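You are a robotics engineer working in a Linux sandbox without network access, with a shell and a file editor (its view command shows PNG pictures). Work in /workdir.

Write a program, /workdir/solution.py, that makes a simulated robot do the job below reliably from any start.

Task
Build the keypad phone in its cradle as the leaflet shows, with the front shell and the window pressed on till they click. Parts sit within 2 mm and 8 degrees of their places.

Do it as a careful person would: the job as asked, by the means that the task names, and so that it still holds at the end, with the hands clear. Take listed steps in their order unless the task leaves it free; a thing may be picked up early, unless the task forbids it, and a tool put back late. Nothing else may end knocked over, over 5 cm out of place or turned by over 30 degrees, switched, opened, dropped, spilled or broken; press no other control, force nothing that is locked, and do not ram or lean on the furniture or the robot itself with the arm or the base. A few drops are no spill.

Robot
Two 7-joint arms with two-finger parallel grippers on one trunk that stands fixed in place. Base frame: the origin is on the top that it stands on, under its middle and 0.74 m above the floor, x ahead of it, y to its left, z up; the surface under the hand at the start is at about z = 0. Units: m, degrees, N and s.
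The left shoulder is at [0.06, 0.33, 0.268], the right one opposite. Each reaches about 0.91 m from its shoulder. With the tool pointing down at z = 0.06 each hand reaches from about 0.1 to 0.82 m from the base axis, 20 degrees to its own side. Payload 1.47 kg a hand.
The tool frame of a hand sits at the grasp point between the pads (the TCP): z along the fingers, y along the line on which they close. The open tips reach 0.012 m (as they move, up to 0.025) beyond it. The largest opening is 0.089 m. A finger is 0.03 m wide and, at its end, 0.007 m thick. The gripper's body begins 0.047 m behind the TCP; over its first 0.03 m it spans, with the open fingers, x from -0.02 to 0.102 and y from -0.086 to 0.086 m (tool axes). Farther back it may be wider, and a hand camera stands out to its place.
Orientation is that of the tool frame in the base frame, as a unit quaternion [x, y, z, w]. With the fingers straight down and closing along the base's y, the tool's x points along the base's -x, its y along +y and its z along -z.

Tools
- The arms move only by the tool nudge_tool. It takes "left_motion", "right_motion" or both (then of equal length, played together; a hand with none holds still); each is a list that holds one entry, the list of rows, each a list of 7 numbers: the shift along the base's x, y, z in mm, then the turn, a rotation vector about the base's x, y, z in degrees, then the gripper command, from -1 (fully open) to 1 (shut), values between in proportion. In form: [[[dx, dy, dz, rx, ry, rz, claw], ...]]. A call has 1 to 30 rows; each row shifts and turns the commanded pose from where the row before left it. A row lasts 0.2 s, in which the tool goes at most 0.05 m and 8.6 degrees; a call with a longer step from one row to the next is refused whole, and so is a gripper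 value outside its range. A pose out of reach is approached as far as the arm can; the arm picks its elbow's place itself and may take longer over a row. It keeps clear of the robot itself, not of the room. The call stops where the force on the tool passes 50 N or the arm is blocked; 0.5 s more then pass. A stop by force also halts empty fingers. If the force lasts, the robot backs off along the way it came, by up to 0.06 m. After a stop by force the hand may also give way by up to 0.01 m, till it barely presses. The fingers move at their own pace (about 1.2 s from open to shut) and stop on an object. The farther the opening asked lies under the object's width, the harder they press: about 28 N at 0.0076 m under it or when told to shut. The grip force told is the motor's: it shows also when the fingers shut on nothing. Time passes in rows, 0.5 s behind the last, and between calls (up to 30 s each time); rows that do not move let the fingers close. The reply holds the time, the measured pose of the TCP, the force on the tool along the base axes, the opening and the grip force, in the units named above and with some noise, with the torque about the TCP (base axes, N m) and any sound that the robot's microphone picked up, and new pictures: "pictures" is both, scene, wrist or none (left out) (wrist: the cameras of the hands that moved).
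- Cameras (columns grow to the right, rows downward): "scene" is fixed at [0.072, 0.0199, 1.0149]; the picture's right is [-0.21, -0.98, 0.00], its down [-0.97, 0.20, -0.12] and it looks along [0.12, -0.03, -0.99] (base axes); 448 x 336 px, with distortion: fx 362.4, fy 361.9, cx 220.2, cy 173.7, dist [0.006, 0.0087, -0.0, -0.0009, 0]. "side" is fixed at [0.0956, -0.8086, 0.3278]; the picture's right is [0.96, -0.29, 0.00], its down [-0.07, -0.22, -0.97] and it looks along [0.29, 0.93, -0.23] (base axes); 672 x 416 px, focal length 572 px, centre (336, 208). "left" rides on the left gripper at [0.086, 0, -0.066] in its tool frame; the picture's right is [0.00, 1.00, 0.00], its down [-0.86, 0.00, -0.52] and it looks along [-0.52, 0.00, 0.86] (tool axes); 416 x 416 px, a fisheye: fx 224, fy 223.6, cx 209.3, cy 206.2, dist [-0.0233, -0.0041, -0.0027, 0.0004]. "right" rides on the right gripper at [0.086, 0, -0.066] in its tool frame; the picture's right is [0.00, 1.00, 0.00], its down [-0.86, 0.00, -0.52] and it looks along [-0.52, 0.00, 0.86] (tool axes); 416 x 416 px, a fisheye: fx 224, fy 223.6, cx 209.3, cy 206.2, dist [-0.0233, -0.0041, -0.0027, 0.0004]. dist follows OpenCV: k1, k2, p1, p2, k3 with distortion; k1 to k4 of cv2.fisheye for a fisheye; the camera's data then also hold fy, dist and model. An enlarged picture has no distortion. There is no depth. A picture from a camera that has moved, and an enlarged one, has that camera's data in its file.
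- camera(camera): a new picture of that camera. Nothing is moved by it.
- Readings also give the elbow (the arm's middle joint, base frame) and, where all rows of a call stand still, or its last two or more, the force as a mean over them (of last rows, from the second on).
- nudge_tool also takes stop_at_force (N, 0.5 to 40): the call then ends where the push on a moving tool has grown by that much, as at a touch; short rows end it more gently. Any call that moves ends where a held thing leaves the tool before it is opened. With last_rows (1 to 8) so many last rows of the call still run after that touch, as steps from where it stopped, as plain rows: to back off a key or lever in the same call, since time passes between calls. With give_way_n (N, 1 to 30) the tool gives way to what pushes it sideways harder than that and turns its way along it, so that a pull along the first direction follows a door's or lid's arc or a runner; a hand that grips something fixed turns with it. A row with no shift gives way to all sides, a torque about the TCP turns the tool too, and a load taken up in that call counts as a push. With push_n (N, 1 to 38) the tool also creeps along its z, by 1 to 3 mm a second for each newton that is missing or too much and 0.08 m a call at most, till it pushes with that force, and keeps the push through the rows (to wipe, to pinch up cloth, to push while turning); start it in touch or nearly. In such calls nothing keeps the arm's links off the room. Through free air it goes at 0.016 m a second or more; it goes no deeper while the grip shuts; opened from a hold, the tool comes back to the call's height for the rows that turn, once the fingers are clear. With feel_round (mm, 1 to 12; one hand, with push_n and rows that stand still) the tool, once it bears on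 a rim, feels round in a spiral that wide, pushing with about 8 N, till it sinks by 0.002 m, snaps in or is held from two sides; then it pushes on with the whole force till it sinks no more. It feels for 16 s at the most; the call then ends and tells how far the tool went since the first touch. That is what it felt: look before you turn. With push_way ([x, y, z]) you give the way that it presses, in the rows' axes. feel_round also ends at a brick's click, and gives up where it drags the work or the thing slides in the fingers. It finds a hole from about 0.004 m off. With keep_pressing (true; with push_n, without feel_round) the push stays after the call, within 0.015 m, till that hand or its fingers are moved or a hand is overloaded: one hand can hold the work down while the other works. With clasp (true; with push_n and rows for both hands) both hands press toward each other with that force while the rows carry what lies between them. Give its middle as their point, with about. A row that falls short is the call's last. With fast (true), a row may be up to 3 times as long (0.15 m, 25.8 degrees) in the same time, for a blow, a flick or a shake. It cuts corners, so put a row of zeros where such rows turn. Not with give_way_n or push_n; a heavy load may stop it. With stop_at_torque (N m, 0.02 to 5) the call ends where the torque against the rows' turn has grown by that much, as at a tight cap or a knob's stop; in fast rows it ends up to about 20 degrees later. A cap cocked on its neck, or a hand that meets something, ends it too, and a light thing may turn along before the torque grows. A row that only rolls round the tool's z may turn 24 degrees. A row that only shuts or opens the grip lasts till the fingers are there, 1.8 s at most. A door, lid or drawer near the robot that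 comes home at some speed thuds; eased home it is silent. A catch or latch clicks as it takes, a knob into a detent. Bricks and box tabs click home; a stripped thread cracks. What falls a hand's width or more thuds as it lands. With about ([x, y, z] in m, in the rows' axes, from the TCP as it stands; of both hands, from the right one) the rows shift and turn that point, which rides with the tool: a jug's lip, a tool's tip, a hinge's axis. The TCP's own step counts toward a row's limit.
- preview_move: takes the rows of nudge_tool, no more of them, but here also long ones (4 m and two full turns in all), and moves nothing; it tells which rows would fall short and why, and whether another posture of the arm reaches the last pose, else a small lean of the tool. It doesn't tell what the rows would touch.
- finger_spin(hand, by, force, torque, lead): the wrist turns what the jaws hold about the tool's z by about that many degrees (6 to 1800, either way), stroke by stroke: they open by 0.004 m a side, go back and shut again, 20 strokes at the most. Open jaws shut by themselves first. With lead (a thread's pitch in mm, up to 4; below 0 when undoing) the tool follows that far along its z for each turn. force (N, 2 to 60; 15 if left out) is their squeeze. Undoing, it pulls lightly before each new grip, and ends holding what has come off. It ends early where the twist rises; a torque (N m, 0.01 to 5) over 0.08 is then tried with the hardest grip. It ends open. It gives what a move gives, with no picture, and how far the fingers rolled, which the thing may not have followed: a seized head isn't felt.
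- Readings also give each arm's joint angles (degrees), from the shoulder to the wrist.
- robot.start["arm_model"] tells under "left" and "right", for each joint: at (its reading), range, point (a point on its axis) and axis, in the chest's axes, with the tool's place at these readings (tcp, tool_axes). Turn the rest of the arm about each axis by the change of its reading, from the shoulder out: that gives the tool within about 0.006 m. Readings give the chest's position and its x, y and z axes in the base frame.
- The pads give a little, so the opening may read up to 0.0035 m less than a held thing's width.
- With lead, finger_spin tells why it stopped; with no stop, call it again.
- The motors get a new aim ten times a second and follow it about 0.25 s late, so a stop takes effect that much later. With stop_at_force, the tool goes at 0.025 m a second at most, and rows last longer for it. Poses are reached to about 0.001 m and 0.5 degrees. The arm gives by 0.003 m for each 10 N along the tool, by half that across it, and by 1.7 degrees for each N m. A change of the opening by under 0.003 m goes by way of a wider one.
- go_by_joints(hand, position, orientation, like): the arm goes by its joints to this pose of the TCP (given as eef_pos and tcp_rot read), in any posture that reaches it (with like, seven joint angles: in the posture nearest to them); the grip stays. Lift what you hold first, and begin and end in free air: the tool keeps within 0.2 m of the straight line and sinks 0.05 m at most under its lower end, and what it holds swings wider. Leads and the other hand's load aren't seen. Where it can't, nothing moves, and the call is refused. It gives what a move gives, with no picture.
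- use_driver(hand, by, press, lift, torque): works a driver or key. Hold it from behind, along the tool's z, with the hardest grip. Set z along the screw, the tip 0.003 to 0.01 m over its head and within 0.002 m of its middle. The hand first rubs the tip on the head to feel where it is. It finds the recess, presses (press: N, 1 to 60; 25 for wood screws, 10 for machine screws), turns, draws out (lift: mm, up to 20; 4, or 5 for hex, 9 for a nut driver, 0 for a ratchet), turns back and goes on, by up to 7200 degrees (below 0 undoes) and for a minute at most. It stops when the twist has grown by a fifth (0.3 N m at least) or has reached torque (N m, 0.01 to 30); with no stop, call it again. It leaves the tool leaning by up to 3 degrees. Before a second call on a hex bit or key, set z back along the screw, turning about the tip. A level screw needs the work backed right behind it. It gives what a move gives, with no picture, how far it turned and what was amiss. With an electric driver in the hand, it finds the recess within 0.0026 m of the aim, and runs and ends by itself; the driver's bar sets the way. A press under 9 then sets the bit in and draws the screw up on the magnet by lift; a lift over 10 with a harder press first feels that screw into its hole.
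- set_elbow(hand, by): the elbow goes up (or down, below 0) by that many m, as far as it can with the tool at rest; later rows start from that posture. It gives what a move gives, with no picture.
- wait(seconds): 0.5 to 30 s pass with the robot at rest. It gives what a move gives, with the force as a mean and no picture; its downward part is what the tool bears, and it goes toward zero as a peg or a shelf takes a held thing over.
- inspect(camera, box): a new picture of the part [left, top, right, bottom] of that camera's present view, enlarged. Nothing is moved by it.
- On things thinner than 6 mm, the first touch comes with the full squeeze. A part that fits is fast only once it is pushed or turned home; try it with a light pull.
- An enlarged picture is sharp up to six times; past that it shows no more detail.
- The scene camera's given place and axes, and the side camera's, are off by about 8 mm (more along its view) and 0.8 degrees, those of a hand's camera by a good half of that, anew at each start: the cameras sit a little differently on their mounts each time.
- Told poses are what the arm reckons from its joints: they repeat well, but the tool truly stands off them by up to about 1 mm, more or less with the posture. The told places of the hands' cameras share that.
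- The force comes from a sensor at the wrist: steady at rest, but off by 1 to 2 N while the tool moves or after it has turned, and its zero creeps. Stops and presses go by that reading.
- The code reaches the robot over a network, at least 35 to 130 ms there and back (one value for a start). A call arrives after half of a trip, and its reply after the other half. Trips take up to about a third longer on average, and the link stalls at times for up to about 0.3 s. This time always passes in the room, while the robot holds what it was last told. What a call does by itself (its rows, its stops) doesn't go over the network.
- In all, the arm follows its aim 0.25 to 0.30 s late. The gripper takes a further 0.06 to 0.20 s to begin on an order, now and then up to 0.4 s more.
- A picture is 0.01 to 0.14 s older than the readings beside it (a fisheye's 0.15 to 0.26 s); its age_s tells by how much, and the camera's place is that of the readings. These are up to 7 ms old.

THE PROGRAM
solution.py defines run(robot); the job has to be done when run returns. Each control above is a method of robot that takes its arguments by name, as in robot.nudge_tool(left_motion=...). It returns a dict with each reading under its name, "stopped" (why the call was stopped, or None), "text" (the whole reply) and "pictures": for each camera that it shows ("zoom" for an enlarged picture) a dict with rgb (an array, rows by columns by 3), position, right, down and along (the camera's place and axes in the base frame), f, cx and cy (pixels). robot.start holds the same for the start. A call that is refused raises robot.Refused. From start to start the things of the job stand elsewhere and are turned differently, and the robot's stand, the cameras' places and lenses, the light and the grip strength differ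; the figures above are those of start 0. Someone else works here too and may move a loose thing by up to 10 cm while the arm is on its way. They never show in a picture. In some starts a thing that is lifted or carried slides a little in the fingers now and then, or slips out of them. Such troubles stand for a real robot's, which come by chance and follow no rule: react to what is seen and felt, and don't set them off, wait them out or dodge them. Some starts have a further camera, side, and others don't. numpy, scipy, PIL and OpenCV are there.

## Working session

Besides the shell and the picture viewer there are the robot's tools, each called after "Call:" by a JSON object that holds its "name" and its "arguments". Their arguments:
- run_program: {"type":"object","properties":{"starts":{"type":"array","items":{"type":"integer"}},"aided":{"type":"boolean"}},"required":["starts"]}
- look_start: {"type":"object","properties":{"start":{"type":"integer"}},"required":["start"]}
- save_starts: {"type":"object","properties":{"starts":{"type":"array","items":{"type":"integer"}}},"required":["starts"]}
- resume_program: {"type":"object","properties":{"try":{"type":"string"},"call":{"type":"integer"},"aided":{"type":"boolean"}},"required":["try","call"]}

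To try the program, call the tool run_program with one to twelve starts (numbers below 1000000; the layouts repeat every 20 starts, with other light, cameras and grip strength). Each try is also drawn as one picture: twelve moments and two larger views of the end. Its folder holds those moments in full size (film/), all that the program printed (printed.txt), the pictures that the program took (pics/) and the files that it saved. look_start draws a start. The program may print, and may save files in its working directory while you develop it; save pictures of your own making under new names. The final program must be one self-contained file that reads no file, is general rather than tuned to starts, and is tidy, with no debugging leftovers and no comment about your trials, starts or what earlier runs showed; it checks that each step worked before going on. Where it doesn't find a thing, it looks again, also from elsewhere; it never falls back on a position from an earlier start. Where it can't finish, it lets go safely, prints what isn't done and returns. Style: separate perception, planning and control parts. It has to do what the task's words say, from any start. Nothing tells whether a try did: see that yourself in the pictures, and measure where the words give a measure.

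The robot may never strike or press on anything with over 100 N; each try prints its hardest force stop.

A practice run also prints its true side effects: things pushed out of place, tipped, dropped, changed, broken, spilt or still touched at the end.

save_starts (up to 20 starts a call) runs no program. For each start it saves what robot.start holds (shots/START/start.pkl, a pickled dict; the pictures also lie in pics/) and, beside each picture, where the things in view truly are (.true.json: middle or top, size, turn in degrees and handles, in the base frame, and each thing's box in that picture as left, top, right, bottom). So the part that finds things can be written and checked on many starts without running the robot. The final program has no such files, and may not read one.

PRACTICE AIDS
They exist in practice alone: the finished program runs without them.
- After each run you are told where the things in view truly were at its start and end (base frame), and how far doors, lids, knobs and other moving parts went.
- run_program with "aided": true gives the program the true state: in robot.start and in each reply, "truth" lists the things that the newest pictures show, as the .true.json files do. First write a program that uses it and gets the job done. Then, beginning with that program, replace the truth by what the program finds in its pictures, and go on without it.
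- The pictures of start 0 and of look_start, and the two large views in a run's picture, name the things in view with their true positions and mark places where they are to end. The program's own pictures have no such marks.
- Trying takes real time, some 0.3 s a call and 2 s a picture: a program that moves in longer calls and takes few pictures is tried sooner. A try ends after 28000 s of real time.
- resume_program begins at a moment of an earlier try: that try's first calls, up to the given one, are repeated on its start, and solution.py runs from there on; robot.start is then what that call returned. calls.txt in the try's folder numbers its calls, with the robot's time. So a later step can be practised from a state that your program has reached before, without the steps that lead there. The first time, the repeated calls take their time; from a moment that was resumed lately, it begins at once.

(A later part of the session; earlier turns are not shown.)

```bash
cd /workdir && cat src/50_arms.py src/55_grasps.py
```

```text
# --------------------------------------------------------------------------------------
# Planning: postures and ways of the arms
# --------------------------------------------------------------------------------------

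WRIST_TO_TOOL = 247
CAMERA_ON_TOOL = (86, 0, -66)
FULL_OPENING = 88.9
FINGER_WIDTH = 30
SWIVEL = 30                     # of the upper arm, which takes the elbow forward on a reach across the trunk
LOWEST_TRAVEL = 58              # of the tool; the fingertips then clear all that lies about


def tip_reach(opening):
    """How far the fingertips reach beyond the tool's origin; they open along an arc."""
    return np.interp(opening, (0, 5.9, 17.8, 36, 52.8, 70.7, 88.9), (24.35, 24.75, 24.95, 24.4, 22.2, 18.2, 12.3))


def hovering(goal):
    """The pose straight above the goal at which the hand can travel."""
    return moved(goal, Z * max(LOWEST_TRAVEL + 5 - goal[2, 3], 16))


def hand_spheres(opening):
    """Spheres (x, y, z, radius) that hold the fingers, the gripper, its camera and the wrist."""
    fingers = [(0, side * (opening / 2 + out), z, radius) for side in (-1, 1)
               for out, z, radius in ((0, 10, 17), (10, -25, 22), (12, -65, 32))]
    return np.array(fingers + [(86, 0, -72, 24), (55, 0, -95, 20), (-8, 0, -105, 50),
                               (0, 0, -160, 45), (0, 0, -205, 48), (0, 0, -250, 55)], float)


def hand_outlines(opening):
    """The corners of boxes that hold what the hand's camera sees of the hand itself."""
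    tip, gap = tip_reach(opening), opening / 2
    boxes = [((-20, 22), (-60, 60), (-80, -45))]
    for side in (-1, 1):
        boxes += [((-15.5, 15.5), (side * (gap - 0.7), side * (gap + 8)), (tip - 65, tip + 0.5)),
                  ((-9, 9), (side * gap, side * (gap + 14)), (tip - 65, tip - 8)),
                  ((-15.5, 15.5), (side * gap, side * (gap + 40)), (-70, tip - 42))]
    return [np.array(list(itertools.product(*box))) for box in boxes]


class Arm:
    """The kinematics of an arm."""

    def __init__(self, model, chest):
        self.readings = np.array(model["at"], float)
        self.low, self.high = np.array(model["range"], float).T + [[4], [-4]]
        self.low[5], self.high[5] = 10, 135          # the wrist neither straight nor folded up
        self.points = apply(chest, 1000 * np.array(model["point"]))
        self.axes = unit(np.array(model["axis"], float)) @ chest[:3, :3].T
        self.tool = chest @ frame(1000 * np.array(model["tcp"]), model["tool_axes"])
        self.shoulder = self.points[0]

    def placed(self, joints):
        """The joints' axes, a point on each, and the tool's pose."""
        T, axes, points = np.eye(4), [], []
        for axis, point, angle in zip(self.axes, self.points, joints - self.readings):
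            step = turn(axis, angle)
            step[:3, 3] = point - step[:3, :3] @ point
            T = T @ step
            axes.append(T[:3, :3] @ axis)
            points.append(apply(T, point))
        return np.array(axes), np.array(points), T @ self.tool

    def joints_for(self, goal, swivel=0):
        """The joint angles that put the tool at the pose, or None. With no swivel the elbow points straight up."""
        x, y, _ = apply(goal, -WRIST_TO_TOOL * Z) - self.shoulder
        sense, azimuth = np.sign(self.axes[0, 2]), np.degrees(np.arctan2(y, x))
        roll = sense * (azimuth - yaw_of(goal @ FINGERS_DOWN)) - 180
        joints, free = np.array([sense * azimuth - swivel, 0, swivel, 125, 0, 55, roll]), [0, 1, 3, 4, 5, 6]
        for _ in range(25):
            axes, points, tool = self.placed(joints)
            error = difference(goal, tool) * (1, 1, 1, 5, 5, 5)
            if np.linalg.norm(error) < 0.2:
                joints[6] = wrap(joints[6])
                return joints if np.all((joints > self.low) & (joints < self.high)) else None
            jacobian = np.c_[np.radians(np.cross(axes, tool[:3, 3] - points)), 5 * axes][free]
            step = np.linalg.solve(jacobian @ jacobian.T + 0.05 * np.eye(6), jacobian @ error)
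            joints[free] += step * min(1, 25 / np.abs(step).max())
        return None

    def spheres(self, joints, opening):
        """Spheres that hold the upper arm and forearm, spheres that hold the hand, and the tool's pose."""
        axes, points, tool = self.placed(joints)
        elbow, wrist = points[3], points[4]
        crook = wrist + axes[4] * ((elbow - wrist) @ axes[4])
        links = np.vstack([np.linspace(points[1], points[2], 5), elbow, np.linspace(crook, wrist, 6)])
        hand = hand_spheres(opening)
        hand[:, :3] = apply(tool, hand[:, :3])
        return np.c_[links, (100, 95, 85, 85, 85, 95, 70, 70, 70, 70, 66, 62)], hand, tool


def prism_distance(points, centre, size, radius, bottom, top):
    sideways = Shape(centre, size, radius, []).distance(points)
    upward = np.maximum(bottom - points[:, 2], points[:, 2] - top)
    return np.hypot(np.maximum(sideways, 0), np.maximum(upward, 0))


def sphere_gap(some, others):
    return np.min(np.linalg.norm(some[:, None, :3] - others[:, :3], axis=2) - some[:, None, 3] - others[:, 3])


class Room:
    """What an arm has to keep clear of: the robot's own stand, the other arm and the leaflet."""

    CAMERA_STAND = [((0, 0), (110, 110), 55, 0, 80), ((-25, 0), (210, 56), 5, 82, 114),
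                    ((-25, 0), (70, 40), 20, 110, 250), ((-90, 0), (130, 40), 20, 250, 700)]
    SHOULDER = [(3, 84, -10, 53), (-30, 57, 52, 74), (-93, 0, 115, 103)]     # spheres, with y toward the trunk

    def __init__(self, arms):
        self.arms, self.leaflet = arms, None
        self.shunned = []           # (arm, pose) of moves that failed
        self.fixtures = self.CAMERA_STAND + [(arm.shoulder[:2], (136, 136), 68, 0, arm.shoulder[2]) for arm in arms]
        self.parked = {}
        for arm in arms:
            shoulder = np.multiply(self.SHOULDER, (1, -np.sign(arm.shoulder[1]), 1, 1)) + np.r_[arm.shoulder, 0]
            self.parked[arm] = np.vstack([shoulder, *arm.spheres(arm.joints_for(self.parking(arm)), 40)[:2]])

    @staticmethod
    def parking(arm):
        """A pose high before the arm's own shoulder, out of the other arm's way."""
        x, y, z = arm.shoulder
        return flat(x + 200, y, z + 250, -90 * np.sign(y)) @ FINGERS_DOWN

    def leaflet_distance(self, points):
        """How far the points are from the leaflet and its stand, or from where it may be until it is found."""
        if self.leaflet is None:
            return np.maximum(380 - points[:, 0], points[:, 2] - 270)
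        local = apply(inverse(self.leaflet), points)
        beyond = np.c_[local[:, 2], np.abs(local[:, 1]) - LEAFLET_SIZE[1] / 2, local[:, 0] - LEAFLET_SIZE[0]]
        return np.linalg.norm(np.maximum(beyond, 0), axis=1) - 4

    def distance(self, points):
        """How far the points are from all that stands still."""
        return np.min([self.leaflet_distance(points), *(prism_distance(points, *f) for f in self.fixtures)], axis=0)

    def clearance(self, arm, joints, opening, lowest=-np.inf):
        """How far the arm is from touching anything in this posture, if it keeps its elbow in and its tool up."""
        links, hand, tool = arm.spheres(joints, opening)
        outward = links[:, 1] * np.sign(arm.shoulder[1])
        if tool[2, 3] < lowest or outward.max() > max(outward[0] + 95, outward[-1]):
            return -np.inf
        moving = np.r_[links[4:], hand]
        other = next(spheres for owner, spheres in self.parked.items() if owner is not arm)
        return min(np.min(self.distance(moving[:, :3]) - moving[:, 3]), sphere_gap(moving, other),
                   sphere_gap(hand, links[:3]), np.min(hand[6:, 2] - hand[6:, 3]) - 20)

    def posture(self, arm, goal, opening):
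        """Joint angles at which the arm reaches the pose and touches nothing, or None."""
        if any(who is arm and np.all(np.abs(difference(T, goal)) < (12, 12, 12, 6, 6, 12)) for who, T in self.shunned):
            return None
        x, y, _ = apply(goal, -WRIST_TO_TOOL * Z)
        is_round_the_trunk = x < 120 and y * np.sign(arm.shoulder[1]) < -60
        for swivel in (SWIVEL, 0) if is_round_the_trunk else (0,):
            joints = arm.joints_for(goal, swivel)
            if joints is not None and self.clearance(arm, joints, opening) > 4:
                return joints
        return None

    def route(self, arm, joints, goal, opening, trail):
        """The lowest clear way to the goal, as (pose, joint angles) of each stop, or None.

        It may lead back along the trail of stops by which the arm came.
        """
        start, last = arm.placed(joints)[2], self.posture(arm, goal, opening)
        if last is None:
            return None
        stops = [(start, joints), (goal, last), *trail]
        low, high = sorted((start[2, 3], goal[2, 3]))
        tight_start = np.clip(self.clearance(arm, joints, opening) - 2, -15, 0)

        def passable(a, b):
            first, second = stops[a][1], stops[b][1]
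            way = np.linspace(first, second, 3 + int(np.max(np.abs(second - first) / (2, 2, 2, 2, 4, 4, 10))))
            return all(self.clearance(arm, between, opening, min(LOWEST_TRAVEL, low - 2)) > (a == 0) * tight_start
                       for between in way[1:-1])

        def effort(a, b):
            return np.linalg.norm(stops[a][1] - stops[b][1]) + 20 + 2 * max(stops[b][0][2, 3] - high, 0)

        if passable(0, 1):
            return [stops[1]]
        detours = self.detours(arm, start, arm.placed((joints + last) / 2)[2], goal)
        stops += [(T, between) for T in detours if (between := self.posture(arm, T, opening)) is not None]
        frontier, reached = [(0, 0, [0])], set()
        while frontier:
            _, spent, way = heapq.heappop(frontier)
            if way[-1] in reached or len(way) > 1 and not passable(*way[-2:]):
                continue
            if way[-1] == 1:
                return [stops[k] for k in way[1:]]
            reached.add(way[-1])
            for k in set(range(len(stops))) - reached:
                further = spent + effort(way[-1], k)
                heapq.heappush(frontier, (further + (k != 1) * effort(k, 1), further, way + [k]))
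        return None

    @staticmethod
    def detours(arm, start, halfway, goal):
        """Poses to go by: round the ends, halfway, and in the free middle of the table."""
        level = max((start[2, 3] + goal[2, 3]) / 2, LOWEST_TRAVEL + 15)
        for lift in (0, 30, 120, 260):
            yield moved(halfway, Z * (level + lift - halfway[2, 3]))
            for end in (start, goal):
                for way in (Z, -end[:3, 2], unit((290, 0, end[2, 3] + 20) - end[:3, 3])):
                    yield moved(end, way * (lift + 15))
                for y in (0, 0.6 * arm.shoulder[1]):
                    yield flat(290, y, level + lift, yaw_of(end @ FINGERS_DOWN)) @ FINGERS_DOWN

    def is_in_sight(self, eye, target):
        """Whether nothing of the robot's stand is between the two points."""
        ray, width = np.linspace(target, eye, 12)[1:], np.linspace(12, 2, 11)
        return all(np.all(prism_distance(ray, *fixture) > width) for fixture in self.fixtures)

    def viewpoint(self, arm, now, target, opening, earlier=(), distance=65, slant=0, along=0 * X):
        """A clear pose, turned much like `now`, from which the hand's camera sees the target.

        It looks from about `slant` degrees off straight above, from another side than the
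        `earlier` views did, and if it can `along` a line.
        """
        choices = []
        places = [(115, 0), (85, 0), (45, 0), (0, 0), (95, 65), (95, -65)]
        for yaw, pitch, (ahead, aside), farther in itertools.product(
                range(-180, 180, 30), (0, -15, 20, 40), places, (0, 45, 130)):
            T = (flat(*target, yaw_of(now @ FINGERS_DOWN) + yaw) @ FINGERS_DOWN @ turn(Y, pitch)
                 @ pose((-ahead, aside, -distance - farther)))
            ray = unit(apply(T, CAMERA_ON_TOOL) - target)
            apart = min([40, *(angle_between(ray, view.camera[:3, 3] - target) for view in earlier)])
            off_slant = abs(angle_between(ray, Z) * np.sign(ray[:2] @ T[:2, 0]) - slant)
            if T[2, 3] > LOWEST_TRAVEL and apart > 20:
                effort = abs(yaw) / 6 + abs(pitch) + abs(aside) / 5 + farther / 2
                choices.append((effort + off_slant - 2 * apart - 200 * abs(ray @ along), T))
        poses = [T for _, T in sorted(choices, key=lambda choice: choice[0])]
        unhindered = (T for T in poses if self.is_in_sight(apply(T, CAMERA_ON_TOOL), target))
        return next((T for T in itertools.chain(unhindered, poses) if self.posture(arm, T, opening) is not None), None)
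# --------------------------------------------------------------------------------------
# Planning: grasps
# --------------------------------------------------------------------------------------

ROOM_TO_PICK, ROOM_TO_RELEASE = 6, 4        # how much wider than a part the fingers open
BITE = 4.2                                  # how far below a part's top the fingertips should reach
CLEARANCE = 0.6                             # of opening fingers over the phone, which they would drag along
COST_OF_REGRASP = 10                        # of setting a part aside first, to take it anew


class Relief:
    """The height of everything near a place, widened by a margin."""

    HALF, STEP = 80, 0.5

    def __init__(self, centre, things, margin):
        points = grid(centre, self.HALF, self.STEP)
        self.corner, self.heights = points[0, 0], np.zeros(points.shape[:2])
        for model, T in things.items():
            if np.linalg.norm(T[:2, 3] - centre[:2]) < model.radius + 1.5 * self.HALF:
                for solid in model.solids:
                    top = T @ pose(Z * solid.profile[0][1])
                    local = (points - top[:2, 3]) @ np.linalg.pinv(top[:2, :2]).T
                    heights = np.where(solid.distance(local) < margin, local @ top[2, :2] + top[2, 3], 0)
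                    self.heights = np.maximum(self.heights, heights)

    def under(self, points):
        index = np.clip(np.round((points[:, :2] - self.corner) / self.STEP).astype(int), 0, len(self.heights) - 1)
        return self.heights[index[:, 0], index[:, 1]]

    def headroom(self, points):
        """How far the points can sink before one of them touches."""
        return np.min(points[:, 2] - self.under(points))


def finger_sweep(shut, opening):
    """Points on the fingers' ends and edges, in the tool's frame, between two openings."""
    half = FINGER_WIDTH / 2
    outline = [(x, 0) for x in np.linspace(-half, half, 31)]
    outline += itertools.product((-half, half), np.arange(1.5, 25, 1.5))
    outline += [(x, 7) for x in np.linspace(-half, half, 11)]
    return np.array([(x, side * y, tip_reach(shut) - back) for x, back in outline for side in (-1, 1)
                     for y in np.linspace(shut / 2, opening / 2 + (6.5 if back < 7 else 12), 9)])


@dataclass
class Grasp:
    """A way to take a part: the tool's pose in the part's frame, the openings before and after,
    and how far the fingertips reach below the part's top.

    With a `seat_yaw` it can also set the part into its seat, turned so, from `drop` above it.
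    With a `roll` the hand leans over by that much to lay the part down on another face.
    """
    tool: np.ndarray
    opening: float
    width: float
    bite: float
    cost: float
    seat_yaw: float = None
    drop: float = 0.0
    roll: float = 0.0


def pinches(model, T, step):
    """Frames between the highest points that fingers could pinch of the part, with y the line of
    closing, every `step` degrees. With each: the part's span along that line, its width once the
    fingers have squared it, and how askew it lies to them."""
    for heading in range(0, 360, step if model.radius < 35 else 90):
        width, askew = model.size[1 - round(heading / 90) % 2], abs(wrap(heading, 90))
        if askew == 0:
            yield T @ pose(model.top, Z * heading), width, width, 0
        if askew <= 30 and askew + tilt_of(T) > 3:
            level = flat(*apply(T, model.top), yaw_of(T) + heading)
            _, across, heights = apply(inverse(level) @ T, model.corners).T
            low, high = across.min(), across.max()
            height = min(0, heights[across < low + 0.8].max(), heights[across > high - 0.8].max())
            yield level @ pose((0, (low + high) / 2, height)), high - low, width, askew + 1


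def grasps(model, T, others, seat, step, margin):
    """The ways to take the part that lies at T among `others`, and to bring it to its seat if one is given."""
    here = Relief(T[:3, 3], others, margin)
    there = Relief(seat[:3, 3], others, 0.8) if seat is not None and tilt_of(T) < 0.1 else None
    deep, shallow, to_part = max(BITE, model.size[2] / 2), min(BITE, model.size[2] + 2.7), inverse(T)
    for middle, span, width, askew in (pinch for pinch in pinches(model, T, step) if pinch[1] < 70):
        opening = span + ROOM_TO_PICK
        closing, releasing = finger_sweep(width, opening), finger_sweep(width, width + ROOM_TO_RELEASE)
        for pitch in (0, 8, -8, 15, -15, 22, -22, 32, 45):
            seat_yaws = range(0, 360, model.symmetry) if there and askew == 0 and abs(pitch) < 20 else ()
            choices = {seat_yaw: [] for seat_yaw in (None, *seat_yaws)}
            for offset in np.r_[0, np.outer((-1, 1), (2, 4, 6, 8, 9, 10, 11, 12, 13)).ravel()]:
                tool = middle @ FINGERS_DOWN @ turn(Y, pitch) @ pose((offset, 0, -tip_reach(width)))
                depth = min(deep, here.headroom(apply(tool, closing)) - 0.3)
                for seat_yaw in choices if depth > 0.3 else ():
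                    bite, drop, cost = depth, 0, COST_OF_REGRASP
                    if seat_yaw is not None:
                        free = there.headroom(apply(seat @ turn(Z, seat_yaw) @ to_part @ tool, releasing)) - CLEARANCE
                        bite = min(depth, max(free, shallow))
                        drop = max(bite - free, 0)
                        cost = drop + 2 * max(drop - 3.6, 0)
                    cost += ((offset / 9) ** 2 + angle_between(tool[:3, 2], -Z) / 10 + askew / 10
                             + 0.5 * (width > min(model.size[:2])) + deep - bite + 6 * max(3.7 - bite, 0))
                    choices[seat_yaw].append(Grasp(to_part @ moved(tool, -Z * bite), opening, width, bite,
                                                   cost, seat_yaw, drop))
            yield from (min(found, key=lambda grasp: grasp.cost) for found in choices.values() if found)


def rolling_grasps(box, T, others):
    """Grasps with a toppled part at the very corner of the fingers, which can then tip it over."""
    thickness, width, height = box.size
    bite, opening = max(min(BITE, height - 0.3), height / 2), width + ROOM_TO_PICK
    roll = np.clip(np.degrees(np.arctan2(thickness, height)) + 12, 60, 75)
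    for yaw in range(0, 360, box.symmetry):
        tool = flat(0, 0, height - bite, yaw + 180) @ FINGERS_DOWN
        tool = tool @ pose(((FINGER_WIDTH - thickness - 1) / 2, 0, -tip_reach(width)))
        if tilt_of(T) < 0.1 and Relief(T[:3, 3], others, 1.2).headroom(apply(T @ tool, finger_sweep(width, opening))) > 0:
            yield Grasp(tool, opening, width, bite, 0, roll=roll)


def touching_opening(model):
    """How far apart the fingertips are when they lie on the part."""
    return 37 if model is FRONT_SHELL else max(min(model.size[:2]) - 18, 0.6)


def touching(model, T, tool):
    """The tool's pose straight above or below the one given at which the fingertips lie on the part."""
    tips = finger_sweep(*[touching_opening(model)] * 2)
    return moved(tool, -Z * Relief(T[:3, 3], {model: T}, 0).headroom(apply(tool, tips)))


def pressing_poses(model, T, others):
    """Poses of the tool at which its fingertips lie on the part alone, with how far off its middle."""
    around, tips = Relief(T[:3, 3], others, 1.3), finger_sweep(*[touching_opening(model)] * 2)
    places = sorted((np.hypot(x, 3 * y), x, y) for x in range(-12, 13, 2) for y in range(-4, 5, 2))
    for heading in (0, 180, 90, 270):
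        middle = touching(model, T, flat(*apply(T, model.top), yaw_of(T) + heading) @ FINGERS_DOWN)
        for aside, x, y in places:
            if around.headroom(apply(middle @ pose((x, y, 0)), tips)) > -0.2:
                yield aside, middle @ pose((x, y, 0))
                break


def resting_height(model, T, others):
    """The height of what a level part, seen at about the pose T, lies on."""
    relief = Relief(T[:3, 3], others, 0)
    heights = relief.under(grid(T[:3, 3], min(model.size[:2]) / 2, 1).reshape(-1, 2))
    nearest = heights[np.argmin(np.abs(heights - T[2, 3]))]
    return nearest if T[2, 3] - nearest < 5 else T[2, 3]


def has_room_for_hand(tool, opening, things, room):
    """Whether the gripper's body and the wrist, low over the table, keep clear of all that lies about."""
    spheres = hand_spheres(opening)[[2, 5, 8, 9, 10, 11]]
    centres = apply(tool, spheres[:, :3])
    gaps = [prism_distance(apply(inverse(T), centres), solid.centre, solid.size, 0, -20, solid.profile[0][1])
            for model, T in things.items() for solid in model.solids]
    return np.all(np.min([room.distance(centres), *gaps], axis=0) > spheres[:, 3])


def free_places(model, things, room, near):
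    """Places on the bare table with room all round for the part, the nearest first."""
    points = grid(near, 300, 20).reshape(-1, 2)
    points = np.c_[points, np.zeros(len(points))]
    gaps = [room.distance(points) - 60]
    gaps += [solid.distance(apply(inverse(T), points)) for other, T in things.items() for solid in other.solids]
    shortfall = model.radius + 25 - np.min(gaps, axis=0)
    order = np.argsort(np.linalg.norm(points - near, axis=1) + 20 * np.maximum(shortfall, 0))
    return points[order[shortfall[order] < 18]]
```

```bash
cd /workdir && cat src/60_hand.py src/70_bench.py
```

```text
# --------------------------------------------------------------------------------------
# Control: one hand
# --------------------------------------------------------------------------------------

STILL = np.zeros(6)
LOOK_OPENING = 60               # at which the fingers hide little from the hand's camera


class Mishap(Exception):
    """A step went wrong, and may be tried again."""


class Refusal(Mishap):
    """The robot declined a call."""


class Slip(Mishap):
    """A part fell out of the fingers."""


class Hand:
    """Moves one arm, works its fingers and takes pictures with its camera."""

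    def __init__(self, robot, side, arm, room):
        self.robot, self.side, self.arm, self.room = robot, side, arm, room
        self.reply, self.lens = robot.start, robot.start["pictures"][side]
        self.aim, self.asked_opening, self.steady = self.tool, FULL_OPENING, False
        camera = frame(1000 * np.array(self.lens["position"]), [self.lens[k] for k in ("right", "down", "along")])
        self.mount = inverse(self.tool) @ camera
        self.phone = None           # the back shell's pose as this arm reckons it
        self.load = None            # the part between the fingers
        self.clicks = 0             # how many the microphone has picked up
        self.trail = []             # the latest stops, as (pose, joint angles)

    @property
    def tool(self):
        return pose(1000 * np.array(self.reply[self.side + "_eef_pos"]),
                    Rotation.from_quat(self.reply[self.side + "_tcp_rot"]).as_rotvec(degrees=True))

    @property
    def joints(self):
        return np.array(self.reply[self.side + "_joint angles"], float)

    @property
    def opening(self):
        return 1000 * self.reply[self.side + "_opening"]

    @property
    def claw(self):
        return float(np.clip(1 - 2 * self.asked_opening / FULL_OPENING, -1, 1))

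    def call(self, control, **arguments):
        try:
            reply = getattr(self.robot, control)(**arguments)
        except self.robot.Refused as refusal:
            raise Refusal(f"{control} was refused: {refusal}") from refusal
        self.clicks += any(sound in str(reply.get("heard")) for sound in ("snap", "click"))
        return reply

    def act(self, control, **arguments):
        """Calls a control that gives readings. Returns why it was cut short, if it was."""
        self.reply, self.steady = self.call(control, **arguments), control == "wait"
        stopped = self.reply["stopped"]
        if stopped:
            self.aim = self.tool
        if self.load and (self.opening < self.asked_opening + 2 or "left the tool" in str(stopped)):
            lost, self.load = self.load, None
            raise Slip(f"the {lost.name} slipped out of the fingers")
        return stopped

    def play(self, steps, **options):
        """Runs rows of shifts and turns. Returns why they were cut short, if they were."""
        rows = [[*map(float, step), self.claw] for step in steps]
        return self.act("nudge_tool", **{self.side + "_motion": [rows]}, **options)

    def move(self, goal, step=8.0, **options):
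        """Goes a short way in a straight line. Returns why it was cut short, if it was."""
        way, self.aim = difference(goal, self.aim), goal
        rows = min(int(max(np.linalg.norm(way[:3]) / step, np.linalg.norm(way[3:]) / 5)) + 1, 30)
        return self.play([way / rows] * rows, **options)

    def feel(self, goal, step=1.0):
        """Goes slowly toward the goal, and tells whether it touched something on the way."""
        return bool(self.move(goal, step, stop_at_force=3))

    def settle(self, goal, sideways, upward=np.inf):
        """Comes to rest at the goal, within so many mm each way. Tells whether it was stopped by a touch.

        The arm ignores tiny steps, so each correction goes with a little hop.
        """
        touches, hop = [self.feel(goal, step=4)], np.r_[2 * Z, 0, 0, 0]
        for leniency in np.linspace(1, 2.2, 13):
            error = difference(goal, self.tool)
            is_there = np.linalg.norm(error[:2]) < sideways * leniency and abs(error[2]) < upward * leniency
            if touches[-2:] == [True, True] or is_there and not touches[-1]:
                break
            touches.append(bool(self.play([0.7 * error + hop, -hop], stop_at_force=4)))
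        self.aim = self.tool if touches[-1] else goal
        return touches[-1]

    def push(self, force, way=STILL):
        """Presses along the fingers, which already touch, and meanwhile goes a short way aside."""
        self.play([STILL] * 3 + [way / 5] * 5, push_n=force)
        self.aim = self.tool

    def set_opening(self, opening):
        self.load, self.asked_opening = None, max(opening, 0)
        self.play([STILL] * 3)

    def grip(self, model, width, **options):
        """Closes the fingers on the part, first gently and then firmly."""
        for squeeze in (2.5, 6):
            self.asked_opening = max(width - squeeze, 0)
            self.play([STILL] * 3, **options)
        if self.opening < self.asked_opening + 2:
            raise Mishap(f"the fingers did not get hold of the {model.name}")
        self.load = model

    def rise(self):
        """Goes straight up to where the hand can travel."""
        for _ in range(3):
            if self.tool[2, 3] < LOWEST_TRAVEL + 2:
                self.move(moved(self.aim, Z * (LOWEST_TRAVEL + 5 - self.tool[2, 3])))

    def withdraw(self):
        """Rises, and opens the fingers for the camera to see."""
        self.rise()
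        if self.asked_opening != LOOK_OPENING:
            self.set_opening(LOOK_OPENING)

    def posture(self, goal, opening=None):
        return self.room.posture(self.arm, goal, opening or self.opening)

    def can_reach(self, goal, opening):
        """Whether the hand can come straight down to the pose."""
        return all(self.room.posture(self.arm, T, opening) is not None for T in (goal, hovering(goal)))

    def swing(self, goal, joints):
        """Goes to the pose by the arm's joints. Tells whether the robot agreed to that."""
        try:
            stopped = self.act("go_by_joints", hand=self.side, position=(goal[:3, 3] / 1000).tolist(),
                               orientation=Rotation.from_matrix(goal[:3, :3]).as_quat().tolist(), like=joints.tolist())
        except Refusal:
            return False
        if stopped:
            raise Mishap(f"the {self.side} arm was {stopped}")
        self.aim = goal
        return True

    def creep(self, goal, joints):
        """Goes the way of a swing in short stretches, slowly where it leads close by the robot itself."""
        stretches = 1 + int(np.linalg.norm(difference(goal, self.tool) / (50, 50, 50, 25, 25, 25)))
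        way = [(self.arm.placed(between)[2], between) for between in np.linspace(self.joints, joints, stretches + 1)]
        for T, between in [*way[1:-1], (goal, joints)]:
            if not self.swing(T, between):
                row = [*map(float, difference(T, self.aim)), self.claw]
                if "short" in self.call("preview_move", **{self.side + "_motion": [[row]]})["text"]:
                    raise Mishap(f"the {self.side} arm cannot get past the robot itself")
                if self.move(T, stop_at_force=8):
                    raise Mishap(f"something is in the {self.side} arm's way")

    def travel(self, goal):
        """Goes anywhere through free air. A goal that it cannot get to is shunned for a while."""
        self.rise()
        stop = goal
        try:
            stops = self.room.route(self.arm, self.joints, goal, self.opening, self.trail)
            if stops is None:
                raise Mishap(f"the {self.side} arm has no clear way")
            for stop, joints in stops:
                if not self.swing(stop, joints):
                    self.creep(stop, joints)
                self.trail = [*self.trail[-4:], (stop, joints)]
        except Mishap as mishap:
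            if not isinstance(mishap, Slip):
                self.room.shunned.append((self.arm, stop))
            raise

    def view(self, target, radius):
        """An enlarged picture of what lies within the radius of the target."""
        if not self.steady:
            self.act("wait", seconds=0.5)
        camera = self.tool @ self.mount
        circle = [apply(flat(*target, yaw), radius * X) for yaw in range(0, 360, 30)]
        box = fisheye_box(self.lens, apply(inverse(camera), circle))
        view = View(self.call("inspect", camera=self.side, box=box)["pictures"]["zoom"], camera, target, radius)
        for body in hand_outlines(self.opening):
            view.hide(apply(self.tool, body))
        return view
# --------------------------------------------------------------------------------------
# Control: looking round the bench, and keeping track of where everything is
# --------------------------------------------------------------------------------------

BESIDE_THE_TRUNK = [np.array([100, y, 5]) for y in (200, -200)]


class Bench:
    """The two hands, and what their cameras have found."""

    def __init__(self, robot):
        chest = frame(1000 * np.array(robot.start["chest position"]), robot.start["chest axes"])
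        arms = {side: Arm(robot.start["arm_model"][side], chest) for side in ("left", "right")}
        self.room = Room(list(arms.values()))
        self.hands = [Hand(robot, side, arm, self.room) for side, arm in arms.items()]
        self.active = None
        self.cradle = None                           # the back shell's rough pose
        self.lying = {}                              # what lies about, in the base frame
        self.measured = set()                        # what has been seen from close by
        self.built = {BACK_SHELL: np.eye(4)}         # what sits in the phone, in the phone's frame

    def use(self, hand):
        """Makes way for the hand: only one is over the table at a time."""
        if self.active not in (None, hand):
            self.active.travel(self.room.parking(self.active.arm))
        self.active = hand
        return hand

    def things(self, hand, without=None):
        known = {**self.lying, **{model: hand.phone @ T for model, T in self.built.items()}}
        return {model: T for model, T in known.items() if model is not without}

    def seat(self, hand, model, like=None):
        """The part's pose once it is built in; of those that look alike, the one turned most `like` a pose."""
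        base, place = SEATS[model]
        seat = hand.phone @ self.built[base] @ pose(place)
        turns = 0 if like is None else round((yaw_of(like) - yaw_of(seat)) / model.symmetry)
        return seat @ turn(Z, turns * model.symmetry)

    def is_at_seat(self, hand, model, within):
        """Whether the part was last seen within so many mm sideways, and degrees, of its seat."""
        T = self.lying[model]
        off = inverse(self.seat(hand, model, like=T)) @ T
        return np.linalg.norm(off[:2, 3]) < within[0] and abs(yaw_of(off)) < within[1]

    def by_ease(self, point):
        """The hands, the one better placed for work at the point first."""
        def hardship(hand):
            poses = [flat(*point[:2], LOWEST_TRAVEL, yaw) @ FINGERS_DOWN for yaw in range(0, 360, 45)]
            return (sum(hand.posture(T, LOOK_OPENING) is None for T in poses) - 2.5 * (hand is self.active)
                    + abs(np.linalg.norm(point[:2] - hand.arm.shoulder[:2]) - 420) / 100)
        return sorted(self.hands, key=hardship)

    def look(self, target, radius, hands=None, **how):
        """Takes the first of the hands that can to where it sees the target, and returns the view."""
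        for hand in np.repeat(hands or self.by_ease(target), 3):
            goal = self.room.viewpoint(hand.arm, hand.tool, target, LOOK_OPENING, **how)
            with contextlib.suppress(Mishap):
                if goal is not None:
                    self.use(hand).travel(goal)
                    hand.withdraw()
                    return hand.view(target, radius)
        raise Mishap(f"no hand can get a look at {target.round()}")

    def clear_hands(self):
        for hand in self.hands:
            goal = self.room.parking(hand.arm)
            if not hand.swing(goal, hand.arm.joints_for(goal)):
                hand.creep(goal, hand.arm.joints_for(goal))

    def find_cradle(self):
        for x, y in itertools.product((290, 200), (0, 300, -300, 150, -150, 450)):
            view = self.look(np.array([x, y, CRADLE_SIZE[2]]), 240, distance=330, slant=5)
            score, rough = search(view, BACK_SHELL, view.target, 220)[0]
            if score > 0.7:
                view = self.look(rough[:3, 3], 90, distance=180, slant=25)
                fits = [fit_shell(view, rough @ turn(Z, yaw)) for yaw in (0, 180)]
                T, support = best_fit([view], BACK_SHELL, fits, FREE, 0.5)
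                if support > 0.5:
                    self.cradle = flat(*T[:2, 3], CRADLE_SIZE[2], yaw_of(T))
                    return
        raise Mishap("the cradle with the back shell is nowhere to be seen")

    def find_leaflet(self):
        for aside in (0, 200, -200):
            view = self.look(self.cradle[:3, 3] + (200, aside, 0), 340, distance=420, slant=10)
            score, T = leaflet_in(view, self.cradle)
            if score > 22:
                self.room.leaflet = T
                return
        raise Mishap("the leaflet is nowhere to be seen")

    def calibrate(self, hand):
        """Finds how the hand's camera sits, and where the back shell is as this arm reckons."""
        self.use(hand).set_opening(FULL_OPENING)
        goals = [self.cradle @ flat(0, 0, 58, yaw) @ FINGERS_DOWN @ pose(-ahead * X)
                 for yaw, ahead in ((0, 10), (90, 0), (90, 90), (180, 10), (270, 0), (270, 90))]
        views, tools = [], []
        for goal in sorted((T for T in goals if hand.posture(T) is not None), key=lambda T: hand.posture(T)[6]):
            hand.travel(goal)
            views.append(hand.view(self.cradle[:3, 3], 68))
            tools.append(hand.tool)
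        mount, phone, support = calibrate(views, tools, hand.mount, self.cradle) if len(views) > 2 else (None, None, 0)
        if support < 0.62:
            self.cradle = self.cradle @ turn(Z, 180)
            raise Mishap("the views of the back shell do not agree")

        hand.set_opening(4)
        floor = [flat(*phone[:2, 3], CRADLE_SIZE[2], yaw_of(phone)) @ flat(-15, 0, FLOOR + tip_reach(4), yaw) @ FINGERS_DOWN
                 for yaw in (0, 180)]
        floor = max(floor, key=lambda T: -np.inf if hand.posture(T) is None else hand.posture(T)[6])
        hand.travel(hovering(floor))
        if hand.feel(moved(floor, 4 * Z), step=4) or not hand.feel(moved(floor, -4 * Z)):
            raise Mishap("the fingers did not meet the back shell where it was seen")
        height = hand.tool[2, 3] - tip_reach(4) - FLOOR
        hand.mount, hand.phone = moved(mount, Z * (phone[2, 3] - height)), flat(*phone[:2, 3], height, yaw_of(phone))
        hand.rise()

    def stations(self):
        """Middles of areas that together cover the bench, the nearest to the hand first."""
        sides = (1, 0, -1) if self.active.side == "left" else (-1, 0, 1)
        return [np.array([300, self.cradle[1, 3] + side * 250, 5]) for side in sides]

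    def scan(self, middle, slant=10):
        """One view of a wide area from high above, and enlargements of its pieces."""
        wide = self.look(middle, 240, distance=340, slant=slant)
        return [wide, *(self.active.view(middle + (x, y, 0), 100) for x in (-155, 0, 155) for y in (-130, 0, 130))]

    def candidates(self, model, views):
        """Poses at which the views may show the part, with their scores, the likeliest first."""
        views = [view for view in views if (view.radius > 150) == (model.radius > 35)]
        found = [sighting for view in views for sighting in sightings(view, model)]
        found += [speck for view in views if model.is_small for speck in specks(view)]
        found = [(score + self.credit(model, T), T) for score, T in found
                 if self.room.distance(T[None, :3, 3])[0] > 0 and abs(T[1, 3] - self.cradle[1, 3]) < 520 - model.radius]
        return sorted((sighting for sighting in found if sighting[0] > 0.38), key=lambda sighting: -sighting[0])

    def credit(self, model, T):
        """What a sighting's place adds to its score."""
        if model in self.measured and model in self.lying and np.linalg.norm(T[:2, 3] - self.lying[model][:2, 3]) < 110:
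            return 0.08 - 0.1 * self.is_taken(model, T)
        return -0.3 * self.is_taken(model, T)

    def is_taken(self, model, T):
        """Whether another thing of the same kind is known to lie at this place."""
        kind = PARTS_BOARDS if model in PARTS_BOARDS else [BACK_SHELL, *SEATS]
        return any(other.solids[0].distance(apply(inverse(place), T[:3, 3])) < 1
                   for other, place in self.things(self.active, without=model).items() if other in kind)

    def survey(self):
        """Notes roughly where the parts and the boards under them lie, going by the surest sightings first."""
        views = [view for middle in self.stations() for view in self.scan(middle)]
        plain = [two_toned(view) for view in views]
        for model in PARTS_BOARDS:
            for _, T in self.candidates(model, plain)[:1]:
                self.lying[model] = fit(plain, model, flat(*T[:2, 3], 0, yaw_of(T)), reach=8)
        found = [(score, model, T) for model in SEATS for score, T in self.candidates(model, views)]
        for score, model, T in sorted(found, key=lambda sighting: -sighting[0]):
            if model not in self.lying and not self.is_taken(model, T) and (score > 0.6 or model.is_small):
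                self.lying[model] = T
                if model in STANDS:
                    self.lying[STANDS[model]] = flat(*T[:2, 3], 0, yaw_of(T))

    def measure(self, model, near):
        """Looks closely, from two sides if there is room, for the part near a pose.

        Returns the part, or the box that it looks like if it has toppled, with its pose; else None.
        """
        how = {"radius": model.radius + 12, "distance": 65 + 1.3 * max(model.radius - 25, 0)}
        views = [self.look(apply(near, model.top), slant=-12, **how)]
        seen = {body: glimpses(views[0], body, near[:3, 3]) for body in (model, *toppled(model))}
        seen = {body: found for body, found in seen.items() if found[0][0] > (0.45 if model.is_small else 0.25)}
        if not seen:
            return None
        likeliest = max(seen, key=lambda body: seen[body][0][0])
        with contextlib.suppress(Mishap):
            middle = apply(seen[likeliest][0][1], likeliest.top)
            views.append(self.look(middle, hands=[self.active], earlier=views, slant=33, **how))
        found = identify(views, model, seen)
        if found is None:
            return None
        body, T = found
        if tilt_of(T) < max(2.5, 55 / body.radius):
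            T = fit(views, body, levelled(body, T), LEVEL, 0.5)
            if model in STANDS and model not in self.measured and abs(T[2, 3] - STANDS[model].size[2]) < 3:
                self.lying[STANDS[model]] = flat(*T[:2, 3], 0, yaw_of(T))
            T = at_height(views[0], body, T, resting_height(body, T, self.things(self.active, without=model)))
        self.measured.add(model)
        if body is not model and body.symmetry == 360:
            view = self.look(apply(T, body.top / 2), slant=45, along=T[:3, 0], **how)
            T = T @ turn(Z, 180 * (apply(inverse(T), view.camera[:3, 3])[0] < 0))
            T = T @ turn(Z, 180 * (not shows_print(view, model, T @ toppled(model)[body])))
        return body, T

    def guesses(self, model, middles):
        """Where the part was last known, what new looks round there and at the middles turn up, and the phone."""
        if model in self.lying:
            yield self.lying[model]
            middles = [self.lying[model][:3, 3], *middles]
        for slant, aside in ((10, 0), (25, 45)):
            tried = []
            for middle in middles:
                enough = len(tried) + 3
                with contextlib.suppress(Mishap):
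                    for _, T in self.candidates(model, self.scan(np.r_[middle[:2], 5] + aside * X, slant)):
                        if len(tried) < enough and all(np.linalg.norm(T[:2, 3] - place) > 10 for place in tried):
                            tried.append(T[:2, 3])
                            yield T
            if model in self.measured:
                for x, y in itertools.product(range(-72, 73, 24), (0, -25, 25)):
                    yield self.cradle @ pose((x, y, RIM))

    def locate(self, model, middles=None):
        """Finds and measures the part, wherever it has got to. Returns what it lies there as, or None."""
        for box in toppled(model):
            if box in self.lying:
                self.lying[model] = self.lying.pop(box)
        for guess in self.guesses(model, middles or BESIDE_THE_TRUNK + self.stations()):
            with contextlib.suppress(Mishap):
                if found := self.measure(model, guess):
                    self.lying.pop(model, None)
                    body, self.lying[body] = found
                    return body
        self.lying.pop(model, None)
        return None

    def sight_seat(self, hand, model, T):
        """Corrects the hand's reckoning of the phone by a view of the part's seat, with the part at T."""
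        base, place = SEATS[model]
        view = hand.view(apply(hand.phone @ self.built[base], np.multiply(place, (0.7, 0, 1))), max(model.radius + 8, 40))
        view.hide(apply(T, 1.03 * model.corners))
        for other in list(self.built)[list(self.built).index(base) + 1:]:
            view.hide(apply(hand.phone @ self.built[other], other.corners))
        seen, support = best_fit([view], base, [hand.phone @ self.built[base]], (1, 1, 0, 0, 0, 0.1), 1.2)
        if support > 0.35:
            hand.phone = seen @ inverse(self.built[base])

    def confirm(self, hand, model, T):
        """The part's pose as the hand sees it from where it is, given that it lies close to T."""
        top = apply(T, model.top)
        view = hand.view(top, model.radius + 8)
        found = apply(search(view, model, top - model.top, 7)[0][1], model.top)
        shifts = [found - top, *(T[:3, :3] @ way * 1.5 for way in (0 * X, X, -X, Y, -Y))]
        seen, support = best_fit([view], model, [moved(T, shift) for shift in shifts], reach=1.2)
        if support < 0.4 or best_fit([view], model, [seen @ turn(Z, 180)], reach=1.2)[1] > support + 0.15:
            raise Mishap(f"the {model.name} is not where it was expected")
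        return seen
```

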